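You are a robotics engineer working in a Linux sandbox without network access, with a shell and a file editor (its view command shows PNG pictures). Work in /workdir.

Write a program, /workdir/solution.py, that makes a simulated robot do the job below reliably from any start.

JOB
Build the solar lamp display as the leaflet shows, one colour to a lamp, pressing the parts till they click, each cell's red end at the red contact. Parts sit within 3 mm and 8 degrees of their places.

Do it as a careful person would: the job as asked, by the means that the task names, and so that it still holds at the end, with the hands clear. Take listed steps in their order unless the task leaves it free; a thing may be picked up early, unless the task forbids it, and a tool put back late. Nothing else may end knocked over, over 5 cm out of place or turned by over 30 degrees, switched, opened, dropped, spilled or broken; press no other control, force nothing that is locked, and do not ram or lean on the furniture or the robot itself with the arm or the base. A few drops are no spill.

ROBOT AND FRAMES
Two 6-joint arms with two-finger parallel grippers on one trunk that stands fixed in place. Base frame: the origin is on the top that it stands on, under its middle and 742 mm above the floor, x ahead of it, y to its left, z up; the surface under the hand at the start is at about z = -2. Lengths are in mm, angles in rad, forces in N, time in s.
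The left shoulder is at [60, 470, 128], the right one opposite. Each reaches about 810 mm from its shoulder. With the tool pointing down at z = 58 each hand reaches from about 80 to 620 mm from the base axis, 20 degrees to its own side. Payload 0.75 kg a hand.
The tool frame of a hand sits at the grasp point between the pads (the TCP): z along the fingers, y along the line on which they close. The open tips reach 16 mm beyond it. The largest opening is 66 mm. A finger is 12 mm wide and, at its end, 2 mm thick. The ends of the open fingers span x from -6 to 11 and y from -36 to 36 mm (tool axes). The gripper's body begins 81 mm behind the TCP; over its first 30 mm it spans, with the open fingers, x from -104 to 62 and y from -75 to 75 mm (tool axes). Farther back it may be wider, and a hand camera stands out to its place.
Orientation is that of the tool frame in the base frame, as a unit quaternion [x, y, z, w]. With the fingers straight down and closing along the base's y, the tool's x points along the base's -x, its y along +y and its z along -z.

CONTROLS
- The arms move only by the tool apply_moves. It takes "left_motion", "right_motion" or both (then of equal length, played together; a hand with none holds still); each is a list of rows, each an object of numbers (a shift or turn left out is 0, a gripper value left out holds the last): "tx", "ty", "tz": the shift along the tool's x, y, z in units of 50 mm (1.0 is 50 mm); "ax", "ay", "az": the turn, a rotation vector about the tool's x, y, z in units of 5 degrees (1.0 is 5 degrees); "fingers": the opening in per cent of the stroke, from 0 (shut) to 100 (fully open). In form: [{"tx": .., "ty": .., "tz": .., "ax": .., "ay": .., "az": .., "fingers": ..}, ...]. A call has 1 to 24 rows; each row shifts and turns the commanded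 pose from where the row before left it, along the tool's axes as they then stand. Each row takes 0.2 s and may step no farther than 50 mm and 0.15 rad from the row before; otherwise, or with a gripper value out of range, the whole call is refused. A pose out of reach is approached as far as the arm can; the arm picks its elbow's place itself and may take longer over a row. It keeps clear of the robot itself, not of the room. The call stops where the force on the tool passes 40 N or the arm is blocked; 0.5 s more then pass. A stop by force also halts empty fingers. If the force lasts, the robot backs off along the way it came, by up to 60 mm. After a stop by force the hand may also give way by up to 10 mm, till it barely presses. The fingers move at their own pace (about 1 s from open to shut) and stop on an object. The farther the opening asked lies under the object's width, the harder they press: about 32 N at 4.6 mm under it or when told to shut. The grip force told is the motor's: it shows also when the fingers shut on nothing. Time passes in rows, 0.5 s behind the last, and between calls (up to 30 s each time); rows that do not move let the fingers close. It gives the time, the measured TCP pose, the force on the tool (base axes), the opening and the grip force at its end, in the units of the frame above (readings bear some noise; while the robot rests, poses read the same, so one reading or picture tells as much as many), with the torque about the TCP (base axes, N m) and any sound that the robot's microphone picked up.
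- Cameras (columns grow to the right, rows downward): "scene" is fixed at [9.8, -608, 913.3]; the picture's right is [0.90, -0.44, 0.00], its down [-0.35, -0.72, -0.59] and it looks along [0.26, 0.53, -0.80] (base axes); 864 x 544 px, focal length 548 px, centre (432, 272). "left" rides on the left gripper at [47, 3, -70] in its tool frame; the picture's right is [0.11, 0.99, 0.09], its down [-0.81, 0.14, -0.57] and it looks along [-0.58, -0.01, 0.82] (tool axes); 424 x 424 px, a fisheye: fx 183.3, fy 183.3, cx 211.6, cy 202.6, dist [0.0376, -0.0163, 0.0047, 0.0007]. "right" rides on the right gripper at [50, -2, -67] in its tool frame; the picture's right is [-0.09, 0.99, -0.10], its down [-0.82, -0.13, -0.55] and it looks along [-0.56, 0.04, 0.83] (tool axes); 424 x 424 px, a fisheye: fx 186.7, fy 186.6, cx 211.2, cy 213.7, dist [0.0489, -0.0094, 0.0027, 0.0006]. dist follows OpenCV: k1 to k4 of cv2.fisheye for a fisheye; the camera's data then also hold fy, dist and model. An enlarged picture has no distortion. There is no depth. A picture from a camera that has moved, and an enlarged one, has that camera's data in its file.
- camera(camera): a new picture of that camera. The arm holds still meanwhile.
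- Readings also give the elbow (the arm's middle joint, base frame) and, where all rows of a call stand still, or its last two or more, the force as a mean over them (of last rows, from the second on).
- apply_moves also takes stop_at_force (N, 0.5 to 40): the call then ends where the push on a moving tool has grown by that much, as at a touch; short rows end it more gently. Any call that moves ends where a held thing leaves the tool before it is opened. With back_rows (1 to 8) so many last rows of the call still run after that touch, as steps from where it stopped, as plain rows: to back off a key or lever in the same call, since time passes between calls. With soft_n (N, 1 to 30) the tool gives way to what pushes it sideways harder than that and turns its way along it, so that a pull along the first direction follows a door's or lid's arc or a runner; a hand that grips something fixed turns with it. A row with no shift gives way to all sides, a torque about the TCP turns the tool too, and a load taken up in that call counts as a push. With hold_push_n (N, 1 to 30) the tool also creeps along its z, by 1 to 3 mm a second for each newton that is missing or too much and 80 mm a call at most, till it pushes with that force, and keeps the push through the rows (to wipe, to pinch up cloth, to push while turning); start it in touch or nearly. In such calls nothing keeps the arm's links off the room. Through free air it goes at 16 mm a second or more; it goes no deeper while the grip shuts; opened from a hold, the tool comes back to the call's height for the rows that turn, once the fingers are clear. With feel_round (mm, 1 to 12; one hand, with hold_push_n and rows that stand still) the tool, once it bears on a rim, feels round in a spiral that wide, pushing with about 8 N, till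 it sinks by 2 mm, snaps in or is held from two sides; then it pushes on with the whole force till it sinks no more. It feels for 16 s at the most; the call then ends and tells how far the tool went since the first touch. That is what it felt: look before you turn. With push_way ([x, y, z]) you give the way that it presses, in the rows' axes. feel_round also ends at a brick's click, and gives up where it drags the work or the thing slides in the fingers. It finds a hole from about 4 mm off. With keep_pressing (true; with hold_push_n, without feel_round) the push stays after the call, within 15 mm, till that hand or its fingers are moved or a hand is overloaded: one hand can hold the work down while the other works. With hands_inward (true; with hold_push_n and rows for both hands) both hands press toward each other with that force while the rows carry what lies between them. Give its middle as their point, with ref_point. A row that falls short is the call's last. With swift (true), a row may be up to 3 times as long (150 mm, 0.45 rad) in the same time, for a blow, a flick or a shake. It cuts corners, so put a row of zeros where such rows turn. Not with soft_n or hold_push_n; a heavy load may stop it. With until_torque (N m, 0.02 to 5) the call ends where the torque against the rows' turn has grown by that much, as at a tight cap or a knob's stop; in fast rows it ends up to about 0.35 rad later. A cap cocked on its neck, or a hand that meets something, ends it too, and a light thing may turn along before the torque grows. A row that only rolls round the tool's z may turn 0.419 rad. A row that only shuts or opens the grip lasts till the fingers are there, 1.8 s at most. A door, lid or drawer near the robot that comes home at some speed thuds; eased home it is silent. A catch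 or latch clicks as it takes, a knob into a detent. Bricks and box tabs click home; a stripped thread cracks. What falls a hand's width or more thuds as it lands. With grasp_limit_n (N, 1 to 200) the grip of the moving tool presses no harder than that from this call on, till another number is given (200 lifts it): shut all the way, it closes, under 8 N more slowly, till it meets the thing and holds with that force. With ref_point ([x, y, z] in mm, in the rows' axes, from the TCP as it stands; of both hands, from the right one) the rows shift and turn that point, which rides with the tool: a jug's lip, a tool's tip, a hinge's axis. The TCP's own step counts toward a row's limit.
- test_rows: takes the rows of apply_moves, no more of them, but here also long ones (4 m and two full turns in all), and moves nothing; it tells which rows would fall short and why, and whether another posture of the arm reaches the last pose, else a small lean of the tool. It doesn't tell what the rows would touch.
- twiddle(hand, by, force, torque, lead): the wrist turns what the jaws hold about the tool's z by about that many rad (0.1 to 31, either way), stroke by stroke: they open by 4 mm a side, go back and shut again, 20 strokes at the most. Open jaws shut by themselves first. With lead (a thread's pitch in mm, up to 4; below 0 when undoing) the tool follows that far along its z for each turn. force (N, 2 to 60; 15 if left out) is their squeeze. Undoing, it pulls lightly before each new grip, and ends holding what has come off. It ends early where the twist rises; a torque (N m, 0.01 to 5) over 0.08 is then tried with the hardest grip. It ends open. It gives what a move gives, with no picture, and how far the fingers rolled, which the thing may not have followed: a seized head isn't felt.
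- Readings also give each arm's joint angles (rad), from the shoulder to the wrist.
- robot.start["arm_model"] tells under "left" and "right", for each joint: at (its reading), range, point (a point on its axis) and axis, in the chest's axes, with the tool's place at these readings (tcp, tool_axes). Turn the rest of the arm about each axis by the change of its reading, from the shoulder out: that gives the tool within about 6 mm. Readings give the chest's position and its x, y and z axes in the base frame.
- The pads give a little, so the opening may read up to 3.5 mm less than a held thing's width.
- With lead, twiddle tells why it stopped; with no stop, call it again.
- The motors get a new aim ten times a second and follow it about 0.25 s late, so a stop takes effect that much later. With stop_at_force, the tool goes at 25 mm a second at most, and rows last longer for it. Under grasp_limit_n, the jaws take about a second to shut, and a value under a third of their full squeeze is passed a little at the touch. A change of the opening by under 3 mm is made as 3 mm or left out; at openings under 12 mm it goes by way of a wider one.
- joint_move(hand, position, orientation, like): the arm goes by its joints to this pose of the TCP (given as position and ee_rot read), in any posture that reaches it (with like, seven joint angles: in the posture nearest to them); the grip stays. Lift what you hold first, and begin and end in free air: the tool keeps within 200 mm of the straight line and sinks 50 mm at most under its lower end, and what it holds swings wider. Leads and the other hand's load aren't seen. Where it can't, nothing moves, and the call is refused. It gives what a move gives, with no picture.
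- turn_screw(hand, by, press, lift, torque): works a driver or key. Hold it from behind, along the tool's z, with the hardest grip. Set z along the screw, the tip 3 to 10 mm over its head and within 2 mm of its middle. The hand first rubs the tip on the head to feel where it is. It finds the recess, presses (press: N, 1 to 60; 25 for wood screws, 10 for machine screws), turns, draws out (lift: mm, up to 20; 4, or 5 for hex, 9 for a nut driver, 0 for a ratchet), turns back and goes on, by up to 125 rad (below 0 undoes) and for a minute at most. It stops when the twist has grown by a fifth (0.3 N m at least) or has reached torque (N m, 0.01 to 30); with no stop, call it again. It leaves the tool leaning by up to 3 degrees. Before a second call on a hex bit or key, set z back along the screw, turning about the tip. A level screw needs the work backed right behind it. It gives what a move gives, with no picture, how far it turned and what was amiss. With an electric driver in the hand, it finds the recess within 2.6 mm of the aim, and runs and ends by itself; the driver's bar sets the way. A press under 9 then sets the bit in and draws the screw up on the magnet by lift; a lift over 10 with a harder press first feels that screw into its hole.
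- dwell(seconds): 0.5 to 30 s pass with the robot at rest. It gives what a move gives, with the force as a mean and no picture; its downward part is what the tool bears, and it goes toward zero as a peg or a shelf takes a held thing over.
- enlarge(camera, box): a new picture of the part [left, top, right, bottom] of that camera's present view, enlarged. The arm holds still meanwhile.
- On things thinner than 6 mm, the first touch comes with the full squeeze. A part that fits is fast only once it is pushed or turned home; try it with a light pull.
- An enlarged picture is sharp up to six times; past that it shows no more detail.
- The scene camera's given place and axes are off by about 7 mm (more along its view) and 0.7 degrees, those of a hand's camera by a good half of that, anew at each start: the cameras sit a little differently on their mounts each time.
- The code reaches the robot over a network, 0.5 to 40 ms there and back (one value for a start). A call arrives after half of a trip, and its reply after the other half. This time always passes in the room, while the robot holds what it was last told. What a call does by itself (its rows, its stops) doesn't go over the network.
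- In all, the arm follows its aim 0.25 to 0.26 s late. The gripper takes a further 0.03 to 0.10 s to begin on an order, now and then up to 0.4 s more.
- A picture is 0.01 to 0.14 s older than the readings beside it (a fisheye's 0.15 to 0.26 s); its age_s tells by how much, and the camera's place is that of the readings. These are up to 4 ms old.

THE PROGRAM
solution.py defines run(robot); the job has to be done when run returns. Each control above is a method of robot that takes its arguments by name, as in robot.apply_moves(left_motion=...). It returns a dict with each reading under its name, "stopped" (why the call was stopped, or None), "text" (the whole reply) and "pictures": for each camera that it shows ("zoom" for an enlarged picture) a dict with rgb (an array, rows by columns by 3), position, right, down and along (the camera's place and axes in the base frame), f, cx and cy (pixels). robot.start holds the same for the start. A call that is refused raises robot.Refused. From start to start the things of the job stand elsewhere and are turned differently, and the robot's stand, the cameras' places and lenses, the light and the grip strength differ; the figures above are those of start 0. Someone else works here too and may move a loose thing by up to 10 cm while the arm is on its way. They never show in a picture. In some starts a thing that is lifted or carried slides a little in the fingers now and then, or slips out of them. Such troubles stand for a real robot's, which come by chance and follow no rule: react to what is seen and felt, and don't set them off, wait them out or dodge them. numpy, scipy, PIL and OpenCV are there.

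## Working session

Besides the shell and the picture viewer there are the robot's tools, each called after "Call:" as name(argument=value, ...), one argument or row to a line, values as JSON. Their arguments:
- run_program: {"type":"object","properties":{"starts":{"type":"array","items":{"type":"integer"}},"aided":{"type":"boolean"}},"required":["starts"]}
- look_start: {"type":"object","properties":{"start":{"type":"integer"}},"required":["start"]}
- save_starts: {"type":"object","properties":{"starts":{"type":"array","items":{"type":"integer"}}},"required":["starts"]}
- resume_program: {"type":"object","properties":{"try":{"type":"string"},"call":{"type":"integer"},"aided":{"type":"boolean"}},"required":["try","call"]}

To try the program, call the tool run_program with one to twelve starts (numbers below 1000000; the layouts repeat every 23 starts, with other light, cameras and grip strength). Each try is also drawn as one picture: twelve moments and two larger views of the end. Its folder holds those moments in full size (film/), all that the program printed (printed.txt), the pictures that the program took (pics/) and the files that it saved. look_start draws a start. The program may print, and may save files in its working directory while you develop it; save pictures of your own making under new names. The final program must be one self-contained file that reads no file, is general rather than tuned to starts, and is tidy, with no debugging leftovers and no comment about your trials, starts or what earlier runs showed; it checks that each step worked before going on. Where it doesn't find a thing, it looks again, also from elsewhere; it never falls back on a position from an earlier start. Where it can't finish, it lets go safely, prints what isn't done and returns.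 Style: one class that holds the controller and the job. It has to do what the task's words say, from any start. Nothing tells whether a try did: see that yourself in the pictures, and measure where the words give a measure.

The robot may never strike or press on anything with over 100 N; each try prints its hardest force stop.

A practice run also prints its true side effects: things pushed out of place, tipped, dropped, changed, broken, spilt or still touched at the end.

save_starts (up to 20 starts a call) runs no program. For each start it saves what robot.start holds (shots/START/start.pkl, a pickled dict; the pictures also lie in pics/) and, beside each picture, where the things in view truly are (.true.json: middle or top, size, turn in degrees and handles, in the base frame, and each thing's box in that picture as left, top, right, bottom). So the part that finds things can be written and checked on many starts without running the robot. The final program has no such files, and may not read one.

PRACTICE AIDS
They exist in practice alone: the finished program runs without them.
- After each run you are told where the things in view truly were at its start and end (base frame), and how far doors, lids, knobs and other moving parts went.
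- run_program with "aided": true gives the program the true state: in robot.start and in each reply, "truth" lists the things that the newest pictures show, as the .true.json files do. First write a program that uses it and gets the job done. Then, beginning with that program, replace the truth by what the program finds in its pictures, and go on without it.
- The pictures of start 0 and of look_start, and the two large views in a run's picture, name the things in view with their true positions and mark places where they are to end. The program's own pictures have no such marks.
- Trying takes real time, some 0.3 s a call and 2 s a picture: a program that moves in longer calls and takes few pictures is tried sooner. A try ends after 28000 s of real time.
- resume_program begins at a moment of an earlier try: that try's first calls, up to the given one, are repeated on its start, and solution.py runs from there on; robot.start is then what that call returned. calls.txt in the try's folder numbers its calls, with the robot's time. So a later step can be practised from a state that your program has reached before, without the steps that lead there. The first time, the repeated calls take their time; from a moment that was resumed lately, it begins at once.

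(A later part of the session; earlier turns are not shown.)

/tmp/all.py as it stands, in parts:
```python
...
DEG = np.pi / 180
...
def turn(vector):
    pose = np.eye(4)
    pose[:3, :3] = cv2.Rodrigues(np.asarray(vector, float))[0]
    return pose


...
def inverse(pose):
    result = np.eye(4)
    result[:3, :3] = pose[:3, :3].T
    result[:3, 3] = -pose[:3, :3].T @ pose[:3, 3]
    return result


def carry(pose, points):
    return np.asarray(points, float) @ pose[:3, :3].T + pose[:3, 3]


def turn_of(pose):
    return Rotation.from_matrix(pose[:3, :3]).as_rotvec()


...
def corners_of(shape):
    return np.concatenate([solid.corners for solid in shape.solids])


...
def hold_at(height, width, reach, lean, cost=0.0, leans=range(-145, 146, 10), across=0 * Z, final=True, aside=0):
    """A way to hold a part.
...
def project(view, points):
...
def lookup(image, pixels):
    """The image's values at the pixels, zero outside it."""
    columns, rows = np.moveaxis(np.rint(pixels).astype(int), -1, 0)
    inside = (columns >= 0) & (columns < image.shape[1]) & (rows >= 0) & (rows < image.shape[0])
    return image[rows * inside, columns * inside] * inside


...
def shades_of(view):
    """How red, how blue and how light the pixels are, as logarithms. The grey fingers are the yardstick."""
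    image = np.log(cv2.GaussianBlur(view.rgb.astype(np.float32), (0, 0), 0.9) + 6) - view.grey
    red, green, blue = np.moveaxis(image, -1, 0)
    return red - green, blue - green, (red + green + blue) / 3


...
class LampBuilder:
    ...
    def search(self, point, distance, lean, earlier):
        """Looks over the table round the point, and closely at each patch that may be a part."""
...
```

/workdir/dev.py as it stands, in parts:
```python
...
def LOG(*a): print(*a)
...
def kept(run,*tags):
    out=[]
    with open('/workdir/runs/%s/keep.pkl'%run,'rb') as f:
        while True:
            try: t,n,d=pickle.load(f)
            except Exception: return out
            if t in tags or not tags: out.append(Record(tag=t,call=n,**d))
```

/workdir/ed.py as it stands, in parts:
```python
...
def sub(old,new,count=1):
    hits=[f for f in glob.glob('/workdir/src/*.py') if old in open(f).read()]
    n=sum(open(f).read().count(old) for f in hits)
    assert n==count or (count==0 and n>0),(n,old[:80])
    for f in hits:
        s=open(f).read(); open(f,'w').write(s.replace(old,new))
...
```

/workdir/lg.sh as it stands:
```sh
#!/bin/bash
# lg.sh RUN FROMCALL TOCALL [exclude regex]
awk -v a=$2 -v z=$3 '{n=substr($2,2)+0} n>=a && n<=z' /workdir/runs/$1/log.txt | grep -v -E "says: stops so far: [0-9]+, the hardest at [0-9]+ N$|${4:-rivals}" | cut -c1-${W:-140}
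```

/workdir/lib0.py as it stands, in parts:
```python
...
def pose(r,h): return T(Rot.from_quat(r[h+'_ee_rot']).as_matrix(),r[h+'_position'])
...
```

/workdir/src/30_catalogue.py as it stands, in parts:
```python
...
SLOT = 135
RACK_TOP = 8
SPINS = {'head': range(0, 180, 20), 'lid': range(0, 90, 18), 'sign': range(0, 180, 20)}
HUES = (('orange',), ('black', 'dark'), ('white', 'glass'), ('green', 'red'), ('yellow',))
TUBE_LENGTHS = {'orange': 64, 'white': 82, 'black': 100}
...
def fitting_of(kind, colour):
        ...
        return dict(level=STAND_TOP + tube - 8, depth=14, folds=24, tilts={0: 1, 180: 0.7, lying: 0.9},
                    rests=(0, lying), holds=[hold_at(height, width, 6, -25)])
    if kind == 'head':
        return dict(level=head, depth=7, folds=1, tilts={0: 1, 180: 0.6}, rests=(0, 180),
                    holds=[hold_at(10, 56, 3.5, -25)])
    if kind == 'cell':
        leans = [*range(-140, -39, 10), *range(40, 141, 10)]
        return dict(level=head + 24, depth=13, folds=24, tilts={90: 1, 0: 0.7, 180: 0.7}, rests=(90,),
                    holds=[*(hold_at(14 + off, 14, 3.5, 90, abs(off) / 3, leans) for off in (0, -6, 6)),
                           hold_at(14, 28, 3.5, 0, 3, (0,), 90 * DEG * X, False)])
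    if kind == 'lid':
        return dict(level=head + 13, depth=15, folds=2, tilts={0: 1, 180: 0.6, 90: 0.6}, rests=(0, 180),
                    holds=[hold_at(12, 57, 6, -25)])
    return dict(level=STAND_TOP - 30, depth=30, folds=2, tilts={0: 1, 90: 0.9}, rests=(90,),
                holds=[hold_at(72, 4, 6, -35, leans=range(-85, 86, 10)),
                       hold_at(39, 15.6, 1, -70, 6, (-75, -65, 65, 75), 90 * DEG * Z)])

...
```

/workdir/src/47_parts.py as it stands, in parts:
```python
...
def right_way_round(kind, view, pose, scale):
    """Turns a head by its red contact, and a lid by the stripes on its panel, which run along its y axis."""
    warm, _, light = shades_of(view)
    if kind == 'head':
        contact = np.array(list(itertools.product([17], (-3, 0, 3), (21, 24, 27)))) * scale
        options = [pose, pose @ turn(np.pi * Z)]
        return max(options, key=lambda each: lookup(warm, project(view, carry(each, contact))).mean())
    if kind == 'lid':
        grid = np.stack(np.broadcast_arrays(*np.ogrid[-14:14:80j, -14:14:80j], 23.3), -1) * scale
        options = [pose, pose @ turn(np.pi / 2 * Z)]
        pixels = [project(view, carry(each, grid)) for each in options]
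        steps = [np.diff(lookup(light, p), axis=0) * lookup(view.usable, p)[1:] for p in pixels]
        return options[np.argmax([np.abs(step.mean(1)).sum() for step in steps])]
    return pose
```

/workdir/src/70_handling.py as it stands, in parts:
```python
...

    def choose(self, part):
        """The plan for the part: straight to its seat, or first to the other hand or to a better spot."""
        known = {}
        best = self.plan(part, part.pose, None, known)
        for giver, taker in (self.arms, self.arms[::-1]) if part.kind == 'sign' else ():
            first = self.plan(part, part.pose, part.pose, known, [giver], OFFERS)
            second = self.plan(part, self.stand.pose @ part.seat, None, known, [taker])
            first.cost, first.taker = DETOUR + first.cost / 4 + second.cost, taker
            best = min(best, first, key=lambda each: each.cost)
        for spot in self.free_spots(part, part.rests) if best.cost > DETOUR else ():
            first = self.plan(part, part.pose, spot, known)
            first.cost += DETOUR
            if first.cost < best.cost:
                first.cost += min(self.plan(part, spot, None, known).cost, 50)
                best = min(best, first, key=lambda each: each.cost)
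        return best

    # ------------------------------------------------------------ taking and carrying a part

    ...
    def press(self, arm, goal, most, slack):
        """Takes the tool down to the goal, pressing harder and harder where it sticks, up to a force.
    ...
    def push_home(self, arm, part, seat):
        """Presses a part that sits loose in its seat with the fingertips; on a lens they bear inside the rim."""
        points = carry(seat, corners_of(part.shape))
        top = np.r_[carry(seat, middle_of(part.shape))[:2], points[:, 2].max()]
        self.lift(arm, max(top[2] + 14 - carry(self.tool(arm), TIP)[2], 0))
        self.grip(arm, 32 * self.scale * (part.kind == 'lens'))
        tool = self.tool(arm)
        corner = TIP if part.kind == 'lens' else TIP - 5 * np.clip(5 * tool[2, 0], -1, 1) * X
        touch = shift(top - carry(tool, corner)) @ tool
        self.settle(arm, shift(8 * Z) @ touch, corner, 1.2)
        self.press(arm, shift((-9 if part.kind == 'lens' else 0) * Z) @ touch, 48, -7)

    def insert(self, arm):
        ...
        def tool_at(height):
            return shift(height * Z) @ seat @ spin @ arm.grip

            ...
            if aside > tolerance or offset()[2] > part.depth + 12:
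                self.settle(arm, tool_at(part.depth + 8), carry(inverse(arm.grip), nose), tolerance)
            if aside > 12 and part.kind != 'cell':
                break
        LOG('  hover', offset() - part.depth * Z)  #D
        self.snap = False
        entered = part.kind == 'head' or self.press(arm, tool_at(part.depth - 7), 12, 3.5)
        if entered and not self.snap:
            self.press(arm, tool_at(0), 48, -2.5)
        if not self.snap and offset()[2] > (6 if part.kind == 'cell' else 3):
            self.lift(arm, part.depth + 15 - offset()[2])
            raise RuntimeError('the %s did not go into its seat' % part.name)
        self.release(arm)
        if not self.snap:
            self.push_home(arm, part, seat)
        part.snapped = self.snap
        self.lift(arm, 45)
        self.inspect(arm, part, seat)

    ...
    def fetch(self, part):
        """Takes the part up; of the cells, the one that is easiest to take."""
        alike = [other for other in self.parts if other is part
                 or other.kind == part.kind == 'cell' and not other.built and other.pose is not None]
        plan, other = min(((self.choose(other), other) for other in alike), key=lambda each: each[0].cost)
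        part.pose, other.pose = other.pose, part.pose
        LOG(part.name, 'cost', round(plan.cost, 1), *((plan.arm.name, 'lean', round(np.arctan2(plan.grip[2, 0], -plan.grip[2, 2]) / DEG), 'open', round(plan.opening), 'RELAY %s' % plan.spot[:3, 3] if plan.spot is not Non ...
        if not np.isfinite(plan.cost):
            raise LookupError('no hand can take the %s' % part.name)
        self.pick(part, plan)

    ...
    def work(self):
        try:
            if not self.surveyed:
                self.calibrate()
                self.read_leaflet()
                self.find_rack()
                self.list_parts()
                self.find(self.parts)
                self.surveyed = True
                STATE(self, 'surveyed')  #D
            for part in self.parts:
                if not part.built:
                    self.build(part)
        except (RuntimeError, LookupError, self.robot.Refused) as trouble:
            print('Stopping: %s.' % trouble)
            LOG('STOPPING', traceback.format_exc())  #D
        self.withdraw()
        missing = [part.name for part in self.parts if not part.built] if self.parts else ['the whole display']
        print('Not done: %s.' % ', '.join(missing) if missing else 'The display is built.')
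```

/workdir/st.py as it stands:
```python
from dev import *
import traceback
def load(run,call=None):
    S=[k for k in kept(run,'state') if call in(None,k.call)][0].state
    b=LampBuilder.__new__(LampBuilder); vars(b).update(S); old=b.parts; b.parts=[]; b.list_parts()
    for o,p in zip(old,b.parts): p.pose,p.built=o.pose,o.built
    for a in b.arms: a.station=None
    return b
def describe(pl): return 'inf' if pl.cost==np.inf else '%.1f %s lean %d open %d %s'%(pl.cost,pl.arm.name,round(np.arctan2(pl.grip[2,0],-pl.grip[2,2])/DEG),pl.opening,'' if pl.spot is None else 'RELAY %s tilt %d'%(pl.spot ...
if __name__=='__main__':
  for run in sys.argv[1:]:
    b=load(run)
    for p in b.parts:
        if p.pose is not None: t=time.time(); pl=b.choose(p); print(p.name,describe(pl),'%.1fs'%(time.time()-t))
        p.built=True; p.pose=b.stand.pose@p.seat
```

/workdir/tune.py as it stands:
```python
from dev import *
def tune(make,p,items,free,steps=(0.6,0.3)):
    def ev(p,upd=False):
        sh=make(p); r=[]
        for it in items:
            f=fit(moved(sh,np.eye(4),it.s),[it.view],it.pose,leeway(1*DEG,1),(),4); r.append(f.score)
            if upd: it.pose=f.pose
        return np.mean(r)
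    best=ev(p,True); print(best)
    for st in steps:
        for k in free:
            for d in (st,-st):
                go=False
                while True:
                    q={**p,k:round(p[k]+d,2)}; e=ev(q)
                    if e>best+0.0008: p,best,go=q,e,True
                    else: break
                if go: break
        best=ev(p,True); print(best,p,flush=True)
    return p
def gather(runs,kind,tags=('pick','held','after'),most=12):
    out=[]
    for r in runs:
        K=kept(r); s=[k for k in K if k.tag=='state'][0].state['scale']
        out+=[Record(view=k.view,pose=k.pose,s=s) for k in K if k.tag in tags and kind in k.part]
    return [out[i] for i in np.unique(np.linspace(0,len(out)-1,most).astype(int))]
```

View /workdir/v/vw.png

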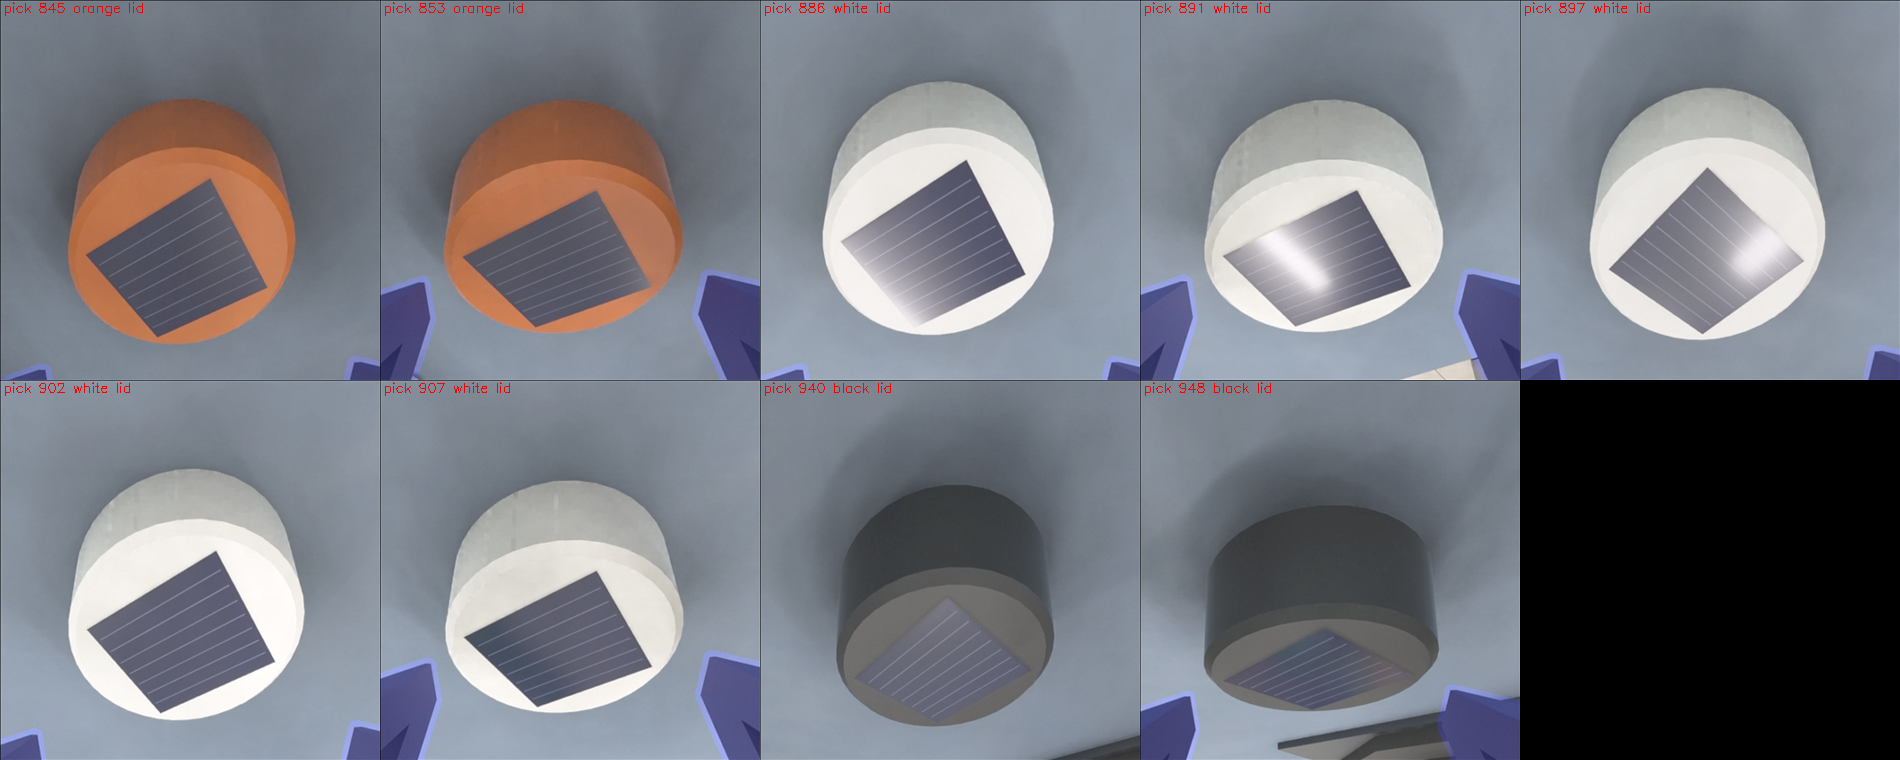

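```bash
cd /workdir && export OPENBLAS_NUM_THREADS=1 && cat > /tmp/s4.py <<'E'
from dev import *
K=kept('021_start4'); s=[k for k in K if k.tag=='state'][0].state['scale']
for k in K:
    if k.tag in('pick','after') and 'lid' in k.part:
        light=shades_of(k.view)[2]; xs=np.arange(-16,16.01,0.1)
        out=[]
        for P in (k.pose,k.pose@turn(np.pi/2*Z)):
            g=np.stack(np.broadcast_arrays(xs[:,None],np.linspace(-13,13,40)[None],23.3),-1)*s
            pr=lookup(light,project(k.view,carry(P,g))).mean(1); hp=pr-ndimage.gaussian_filter1d(pr,12)
            pk=[xs[i] for i in range(10,len(xs)-10) if hp[i]==hp[max(i-15,0):i+15].max() and hp[i]>0.02]
            out.append(round(float((hp*np.cos(2*np.pi*xs/4.2))[np.abs(xs)<10.6].mean())*1000,1))
            if len(pk)>5: print(np.array(pk))
        print(k.tag,k.call,out)
E
python /tmp/s4.py
```

```text
[-12.8  -8.4  -4.3   0.1   4.2   8.6  12.7]
pick 845 [24.2, -0.2]
[-12.8  -8.5  -4.3  -0.    4.2   8.6  12.7]
pick 853 [22.5, 0.1]
[-12.8  -8.4  -4.3   0.1   4.2   8.6  12.8]
after 881 [26.5, 0.1]
[-12.8  -8.6  -4.2  -0.1   4.3   8.4  12.8]
pick 886 [18.6, 0.2]
[-12.7  -8.4  -4.2   0.1   4.3   8.6  12.7]
pick 891 [0.7, 9.6]
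[-12.8  -8.4  -4.3   0.1   4.3   8.6  12.8]
pick 897 [11.4, 0.1]
[-12.8  -8.4  -4.3   0.1   4.3   8.6  12.8]
pick 902 [27.6, -0.0]
[-12.8  -8.4  -4.3   0.1   4.2   8.6  12.8]
pick 907 [27.2, 0.1]
[-12.8  -8.4  -4.3   0.1   4.3   8.6  12.8]
after 935 [23.8, 0.0]
[-12.7  -8.6  -4.2  -0.    4.3   8.5  12.8]
pick 940 [21.1, 0.1]
[-12.7  -8.5  -4.1  -0.    4.3   8.5  12.8]
pick 948 [29.5, 0.2]
[-12.8  -8.4  -4.3   0.1   4.2   8.6  12.8]
after 975 [21.3, 0.1]
```

```bash
cd /workdir && export OPENBLAS_NUM_THREADS=1 && cat > /tmp/p3.py <<'E'
from ed import *
s=open('src/47_parts.py').read()
a=s.index("        grid = np.stack(np.broadcast_arrays(*np.ogrid"); z=s.index("    return pose\n",a)
s=s[:a]+'''        grid = np.stack(np.broadcast_arrays(*np.ogrid[-15:15:120j, -13:13:40j], 23.3), -1)
        ripple = np.hanning(len(grid)) * np.cos(2 * np.pi * grid[:, 0, 0] / STRIPE_PITCH)
        options = [pose, pose @ turn(np.pi / 2 * Z)]
        first, second = (ripple @ lookup(light, project(view, carry(each, grid * scale))).mean(1) for each in options)
        return options[int(second > 2 * abs(first) + 0.1)]
'''+s[z:]
open('src/47_parts.py','w').write(s)
sub("RACK_TOP = 8\n","RACK_TOP = 8\nSTRIPE_PITCH = 4.25\n")
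sub("hold_at(14 + off, 14, 3.5, 90,","hold_at(14 + off, 14, 3, 90,")
sub('''        plan, other = min(((self.choose(other), other) for other in alike), key=lambda each: each[0].cost)''',
'''        plan, other = min(((self.choose(part, other.pose), other) for other in alike), key=lambda each: each[0].cost)''')
s=open('src/70_handling.py').read()
a=s.index("    def choose(self, part):"); z=s.index("    # ------------------------------------------------------------ taking and")
s=s[:a]+s[a:z].replace("def choose(self, part)","def choose(self, part, pose)").replace("part.pose","pose").replace("The plan for the part:","The plan for a part at this pose:")+s[z:]
open('src/70_handling.py','w').write(s)
sub("            self.press(arm, tool_at(0), 48, -2.5)\n","            self.press(arm, tool_at(0), {'sign': 12, 'cell': 18}.get(part.kind, 48), -2.5)\n")
sub('''        if not self.snap:
            self.push_home(arm, part, seat)
        part.snapped = self.snap
''','''        if not self.snap and part.kind != 'sign':
            self.push_home(arm, part, seat)
        part.snapped = self.snap or part.kind == 'sign'
''')
E
python /tmp/p3.py && sed -i 's/b.choose(p)/b.choose(p,p.pose)/' st.py && cat > /tmp/s4.py <<'E'
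from dev import *
K=kept('021_start4'); s=[k for k in K if k.tag=='state'][0].state['scale']
for k in K:
    if k.tag in('pick','after') and 'lid' in k.part:
        print(k.call,[round(turn_of(inverse(k.pose)@right_way_round('lid',k.view,P,s))[2]/DEG) for P in (k.pose,k.pose@turn(np.pi/2*Z))],end=' ')
E
python /tmp/s4.py; ./mk.sh
cat > sm.py <<'E'
# sm.py runprefix : one-screen summary per run
import sys,glob,re
for d in sorted(glob.glob('/workdir/runs/%s*'%sys.argv[1])):
    L=open(d+'/log.txt').read().split('\n'); print('==',d.split('/')[-1],L[-2]); out=[]; last=''
    for l in L:
        w=l.split()
        if len(w)<3: continue
        if 'surveyed' in l: out.append('surveyed %s %s\n'%(w[0],w[1]))
        elif ' cost ' in l: out.append('%s %s%s c%s %s%s'%(w[1],w[2][0],w[3],w[5],w[6][0]+w[8] if len(w)>8 else '',' RELAY' if 'RELAY' in l else ''))
        elif w[2]=='press': last='p%s%s'%(w[3],'' if w[4]=='True' else '!')
        elif w[2]=='push': out.append(last+' PUSH')
        elif w[2]=='after': out.append(last+' a'+w[3]+';')
        elif w[2]=='TRUE':
            v=[float(x) for x in re.search(r'\[(.*)\]',l).group(1).split()]
            if max(map(abs,v))>1.9 or (w[4] in('head','cell','lid','sign') and min(abs(int(w[-2])),abs(180-abs(int(w[-2]))) if w[4] in('lid','sign') else 99)>3) or (int(w[-1])>3 and w[4]!='cell'): out.append('\n  '+l+'\n')
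        elif w[2] in('TROUBLE','STOPPED','STOPPING','MOVED','follow','says:','WRONG'): out.append('\n  '+' '.join(w[1:])[:130]+'\n')
    print(re.sub(r'\n *\n','\n',' '.join(out)))
E
python - <<'E'
from ed import *
sub("        points = carry(seat, corners_of(part.shape))\n        top =","        LOG('  push home')  #D\n        points = carry(seat, corners_of(part.shape))\n        top =")
E
./mk.sh
```

```text
845 [0, 180] 853 [0, 180] 881 [0, 180] 886 [0, 180] 891 [90, 90] 897 [0, 180] 902 [0, 180] 907 [0, 180] 935 [0, 180] 940 [0, 180] 948 [0, 180] 975 [0, 180] 
```

Call:
run_program(
  starts=[1,2,3,5],
  aided=true,
)

```text
start 1: the program ran to its end; ended at 1518 s after 1106 calls; force stops 0; side effects: none; picture: runs/022_start1/film.png
truly, at the start (base frame, mm): lamp display stand middle [288.0, -109.0, 26.0], turned 124.0 degrees; price sign middle [372.0, 141.0, 48.0], turned 6.0 degrees; black lamp spike middle [333.0, 67.0, 8.0], turned 92.0 degrees; black lamp tube middle [403.0, 173.0, 53.0], turned 157.0 degrees; black lamp lens middle [390.0, -659.0, 26.0], turned 148.0 degrees; black lamp head middle [477.0, -465.0, 12.0], turned -45.0 degrees; rechargeable cell middle [125.0, 355.0, 5.0], turned -35.0 degrees; black lamp lid middle [369.0, -351.0, 9.0], turned -75.0 degrees; white lamp spike middle [482.0, 246.0, 8.0], turned 62.0 degrees; white lamp tube middle [373.0, 404.0, 9.0], turned -49.0 degrees; white lamp lens middle [273.0, -583.0, 26.0], turned -175.0 degrees; white lamp head middle [289.0, -360.0, 12.0], turned -156.0 degrees; rechargeable cell middle [214.0, 254.0, 5.0], turned 69.0 degrees; white lamp lid middle [581.0, -500.0, 9.0], turned 70.0 degrees; orange lamp spike middle [249.0, 356.0, 8.0], turned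 126.0 degrees; orange lamp tube middle [198.0, 97.0, 9.0], turned 130.0 degrees
truly, at the end (base frame, mm): lamp display stand middle [288.0, -109.0, 26.0], turned 124.0 degrees; price sign middle [372.0, 141.0, 48.0], turned 6.0 degrees; black lamp lens middle [353.0, -206.0, 166.0], turned 172.0 degrees; black lamp head middle [353.0, -206.0, 200.0], turned 124.0 degrees; rechargeable cell middle [125.0, 355.0, 5.0], turned -35.0 degrees; black lamp lid middle [369.0, -351.0, 9.0], turned -75.0 degrees; white lamp spike middle [306.0, -136.0, 43.0], turned 34.0 degrees; white lamp tube middle [306.0, -136.0, 97.0], turned -16.0 degrees; white lamp lens middle [306.0, -136.0, 149.0], turned -113.0 degrees; white lamp head middle [306.0, -136.0, 183.0], turned 124.0 degrees; rechargeable cell middle [260.0, -66.0, 175.0], turned 123.0 degrees; white lamp lid middle [581.0, -500.0, 9.0], turned 70.0 degrees; orange lamp tube middle [260.0, -66.0, 88.0], turned -160.0 degrees; orange lamp lens middle [260.0, -66.0, 132.0], turned -89.0 degrees; orange lamp head middle [260.0, -66.0, 166.0], turned 123.0 degrees; rechargeable cell middle [306.0, -136.0, 192.0], turned 124.0 degrees
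Trying again: the orange tube is not where it was.
Trying again: the black tube is not where it was.
Trying again: the black tube is not where it was.
Trying again: the black tube is not where it was.
Trying again: the fingers did not get round the black cell.
Trying again: the fingers did not get round the black cell.
Trying again: the fingers did not get round the black cell.
Trying again: the fingers did not get round the black cell.
Trying again: the fingers did not get round the black cell.
Trying again: the fingers did not get round the black cell.
Trying again: the fingers did not get round the black cell.
Trying again: the fingers did not get round the black cell.
Trying again: the fingers did not get round the black cell.
Trying again: the fingers did not get round the black cell.
Trying again: the fingers did not get round the black cell.
Trying again: the fingers did not get round the black cell.
Trying again: the fingers did not get round the black cell.
Trying again: the fingers did not get round the black cell.
Trying again: the fingers did not get round the black cell.
Trying again: the fingers did not get round the black cell.
Trying again: the fingers did not get round the black cell.
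Trying again: the fingers did not get round the black cell.
Trying again: the fingers did not get round the black cell.
Trying again: the fingers did not get round the black cell.
Trying again: the fingers did not get round the black cell.
Trying again: the fingers did not get round the black cell.
Trying again: the black cell is not where it was.
Stopping: the black cell could not be seated.
Not done: black cell, orange lid, white lid, black lid, price sign.

start 2: the program ran to its end; ended at 1687 s after 1134 calls; force stops 0; side effects: none; picture: runs/022_start2/film.png
truly, at the start (base frame, mm): lamp display stand middle [339.0, -58.0, 27.0], turned -83.0 degrees; price sign middle [378.0, 186.0, 53.0], turned 9.0 degrees; black lamp spike middle [442.0, 409.0, 6.0], turned 24.0 degrees; black lamp tube middle [411.0, 251.0, 58.0], turned -173.0 degrees; black lamp lens middle [419.0, -528.0, 27.0], turned 62.0 degrees; black lamp head middle [676.0, -425.0, 12.0], turned 13.0 degrees; rechargeable cell middle [191.0, 356.0, 3.0], turned 32.0 degrees; black lamp lid middle [515.0, -6.0, 8.0], turned -23.0 degrees; white lamp spike middle [446.0, 57.0, 7.0], turned -94.0 degrees; white lamp tube middle [500.0, 160.0, 8.0], turned 61.0 degrees; white lamp lens middle [545.0, -187.0, 27.0], turned 151.0 degrees; white lamp head middle [346.0, -342.0, 12.0], turned 1.0 degrees; rechargeable cell middle [252.0, 315.0, 12.0], turned 94.0 degrees; white lamp lid middle [482.0, -412.0, 8.0], turned -91.0 degrees; orange lamp spike middle [195.0, 303.0, 6.0], turned 3.0 degrees; orange lamp tube middle [260.0, 243.0, 16.0], turned -149.0 degrees
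truly, at the end (base frame, mm): lamp display stand middle [339.0, -58.0, 27.0], turned -83.0 degrees; price sign middle [357.0, -203.0, 75.0], turned -83.0 degrees; black lamp spike middle [323.0, 75.0, 48.0], turned 124.0 degrees; black lamp tube middle [323.0, 75.0, 119.0], turned 162.0 degrees; black lamp lens middle [323.0, 75.0, 189.0], turned -113.0 degrees; black lamp head middle [323.0, 75.0, 229.0], turned -83.0 degrees; black lamp lid middle [323.0, 75.0, 240.0], turned -84.0 degrees; white lamp spike middle [335.0, -21.0, 48.0], turned 6.0 degrees; white lamp tube middle [335.0, -21.0, 109.0], turned 66.0 degrees; white lamp lens middle [335.0, -21.0, 170.0], turned -174.0 degrees; white lamp head middle [335.0, -21.0, 209.0], turned -83.0 degrees; white lamp lid middle [335.0, -21.0, 220.0], turned 97.0 degrees; orange lamp spike middle [346.0, -117.0, 48.0], turned 72.0 degrees; orange lamp tube middle [346.0, -117.0, 100.0], turned 173.0 degrees; orange lamp lens middle [346.0, -117.0, 150.0], turned -149.0 degrees; orange lamp head middle [346.0, -117.0, 190.0], turned -83.0 degrees
Trying again: the white spike did not come up.
Trying again: the white spike is not in the fingers.
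Trying again: the fingers did not get round the white cell.
Trying again: the fingers did not get round the white cell.
The display is built.

start 3: the program ran to its end; ended at 1286 s after 909 calls; force stops 0; side effects: none; picture: runs/022_start3/film.png
truly, at the start (base frame, mm): lamp display stand middle [315.0, -35.0, 21.0], turned -27.0 degrees; price sign middle [393.0, 154.0, 44.0], turned 4.0 degrees; black lamp spike middle [222.0, 291.0, 2.0], turned 83.0 degrees; black lamp tube middle [431.0, 210.0, 48.0], turned -44.0 degrees; black lamp lens middle [391.0, -277.0, 21.0], turned -154.0 degrees; black lamp head middle [451.0, -344.0, 7.0], turned 149.0 degrees; rechargeable cell middle [250.0, 356.0, -1.0], turned -92.0 degrees; black lamp lid middle [247.0, -539.0, 4.0], turned 73.0 degrees; white lamp spike middle [519.0, 136.0, 2.0], turned 111.0 degrees; white lamp tube middle [536.0, 251.0, 3.0], turned 21.0 degrees; white lamp lens middle [214.0, -330.0, 21.0], turned -16.0 degrees; white lamp head middle [177.0, -636.0, 7.0], turned 99.0 degrees; rechargeable cell middle [313.0, 291.0, 7.0], turned 146.0 degrees; white lamp lid middle [138.0, -354.0, 4.0], turned 94.0 degrees; orange lamp spike middle [181.0, 136.0, 2.0], turned -156.0 degrees; orange lamp tube middle [230.0, 197.0, 3.0], turned 85.0 degrees
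truly, at the end (base frame, mm): lamp display stand middle [315.0, -35.0, 21.0], turned -27.0 degrees; price sign middle [432.0, -93.0, 63.0], turned -27.0 degrees; black lamp tube middle [208.0, 19.0, 103.0], turned -67.0 degrees; black lamp lens middle [208.0, 19.0, 165.0], turned -147.0 degrees; black lamp head middle [208.0, 19.0, 200.0], turned -25.0 degrees; rechargeable cell middle [285.0, -20.0, 193.0], turned -27.0 degrees; black lamp lid middle [208.0, 19.0, 210.0], turned -27.0 degrees; white lamp tube middle [285.0, -20.0, 94.0], turned 50.0 degrees; white lamp lens middle [285.0, -20.0, 148.0], turned -41.0 degrees; white lamp head middle [285.0, -20.0, 183.0], turned -27.0 degrees; rechargeable cell middle [208.0, 19.0, 209.0], turned -27.0 degrees; white lamp lid middle [285.0, -20.0, 193.0], turned -27.0 degrees; orange lamp spike middle [362.0, -59.0, 39.0], turned 50.0 degrees; orange lamp tube middle [362.0, -59.0, 85.0], turned -176.0 degrees; orange lamp lens middle [362.0, -59.0, 131.0], turned -108.0 degrees; orange lamp head middle [362.0, -59.0, 166.0], turned -27.0 degrees
The display is built.

start 5: the program ran to its end; ended at 1238 s after 935 calls; force stops 0; side effects: none; picture: runs/022_start5/film.png
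truly, at the start (base frame, mm): lamp display stand middle [348.0, 32.0, 22.0], turned -171.0 degrees; price sign middle [373.0, 233.0, 45.0], turned -3.0 degrees; black lamp spike middle [456.0, 417.0, 8.0], turned -23.0 degrees; black lamp tube middle [389.0, 273.0, 50.0], turned -124.0 degrees; black lamp lens middle [199.0, -436.0, 22.0], turned 166.0 degrees; black lamp head middle [347.0, -290.0, 7.0], turned -121.0 degrees; rechargeable cell middle [159.0, 316.0, 0.0], turned -1.0 degrees; black lamp lid middle [98.0, -106.0, 4.0], turned -67.0 degrees; white lamp spike middle [508.0, 282.0, 3.0], turned 44.0 degrees; white lamp tube middle [603.0, 305.0, 4.0], turned -124.0 degrees; white lamp lens middle [481.0, -165.0, 22.0], turned 37.0 degrees; white lamp head middle [166.0, -289.0, 7.0], turned 100.0 degrees; rechargeable cell middle [97.0, 194.0, 0.0], turned -50.0 degrees; white lamp lid middle [234.0, -240.0, 4.0], turned 152.0 degrees; orange lamp spike middle [420.0, 163.0, 3.0], turned 52.0 degrees; orange lamp tube middle [79.0, 285.0, 4.0], turned -118.0 degrees
truly, at the end (base frame, mm): lamp display stand middle [348.0, 32.0, 22.0], turned -171.0 degrees; black lamp spike middle [469.0, 52.0, 41.0], turned 92.0 degrees; black lamp tube middle [469.0, 52.0, 106.0], turned -88.0 degrees; black lamp lens middle [199.0, -436.0, 22.0], turned 166.0 degrees; black lamp head middle [347.0, -290.0, 7.0], turned -121.0 degrees; rechargeable cell middle [159.0, 316.0, 0.0], turned -1.0 degrees; black lamp lid middle [98.0, -106.0, 4.0], turned -67.0 degrees; white lamp spike middle [382.0, 37.0, 41.0], turned 85.0 degrees; white lamp tube middle [382.0, 37.0, 97.0], turned 54.0 degrees; white lamp lens middle [382.0, 37.0, 152.0], turned 109.0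 degrees; white lamp head middle [166.0, -289.0, 7.0], turned 100.0 degrees; white lamp lid middle [234.0, -240.0, 4.0], turned 152.0 degrees; orange lamp spike middle [294.0, 23.0, 41.0], turned 84.0 degrees; orange lamp tube middle [294.0, 23.0, 88.0], turned 54.0 degrees; orange lamp lens middle [294.0, 23.0, 135.0], turned -112.0 degrees; orange lamp head middle [334.0, -392.0, 7.0], turned -119.0 degrees
Trying again: the fingers did not get round the black lens.
Trying again: the fingers did not get round the black lens.
Trying again: the fingers did not get round the black lens.
Trying again: the fingers did not get round the black lens.
Trying again: the fingers did not get round the black lens.
Trying again: the fingers did not get round the black lens.
Trying again: the fingers did not get round the black lens.
Trying again: the fingers did not get round the black lens.
Trying again: the fingers did not get round the black lens.
Trying again: the fingers did not get round the black lens.
Trying again: the fingers did not get round the black lens.
Trying again: the fingers did not get round the black lens.
Trying again: the fingers did not get round the black lens.
Trying again: the fingers did not get round the black lens.
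Trying again: the fingers did not get round the black lens.
Trying again: the fingers did not get round the black lens.
Trying again: the fingers did not get round the black lens.
Trying again: the fingers did not get round the black lens.
Trying again: the fingers did not get round the black lens.
Trying again: the fingers did not get round the black lens.
Trying again: the fingers did not get round the black lens.
Trying again: the fingers did not get round the black lens.
Trying again: the fingers did not get round the black lens.
Trying again: the fingers did not get round the black lens.
Stopping: the black lens could not be seated.
Not done: black lens, orange head, white head, black head, orange cell, white cell, black cell, orange lid, white lid, black lid, price sign.
```

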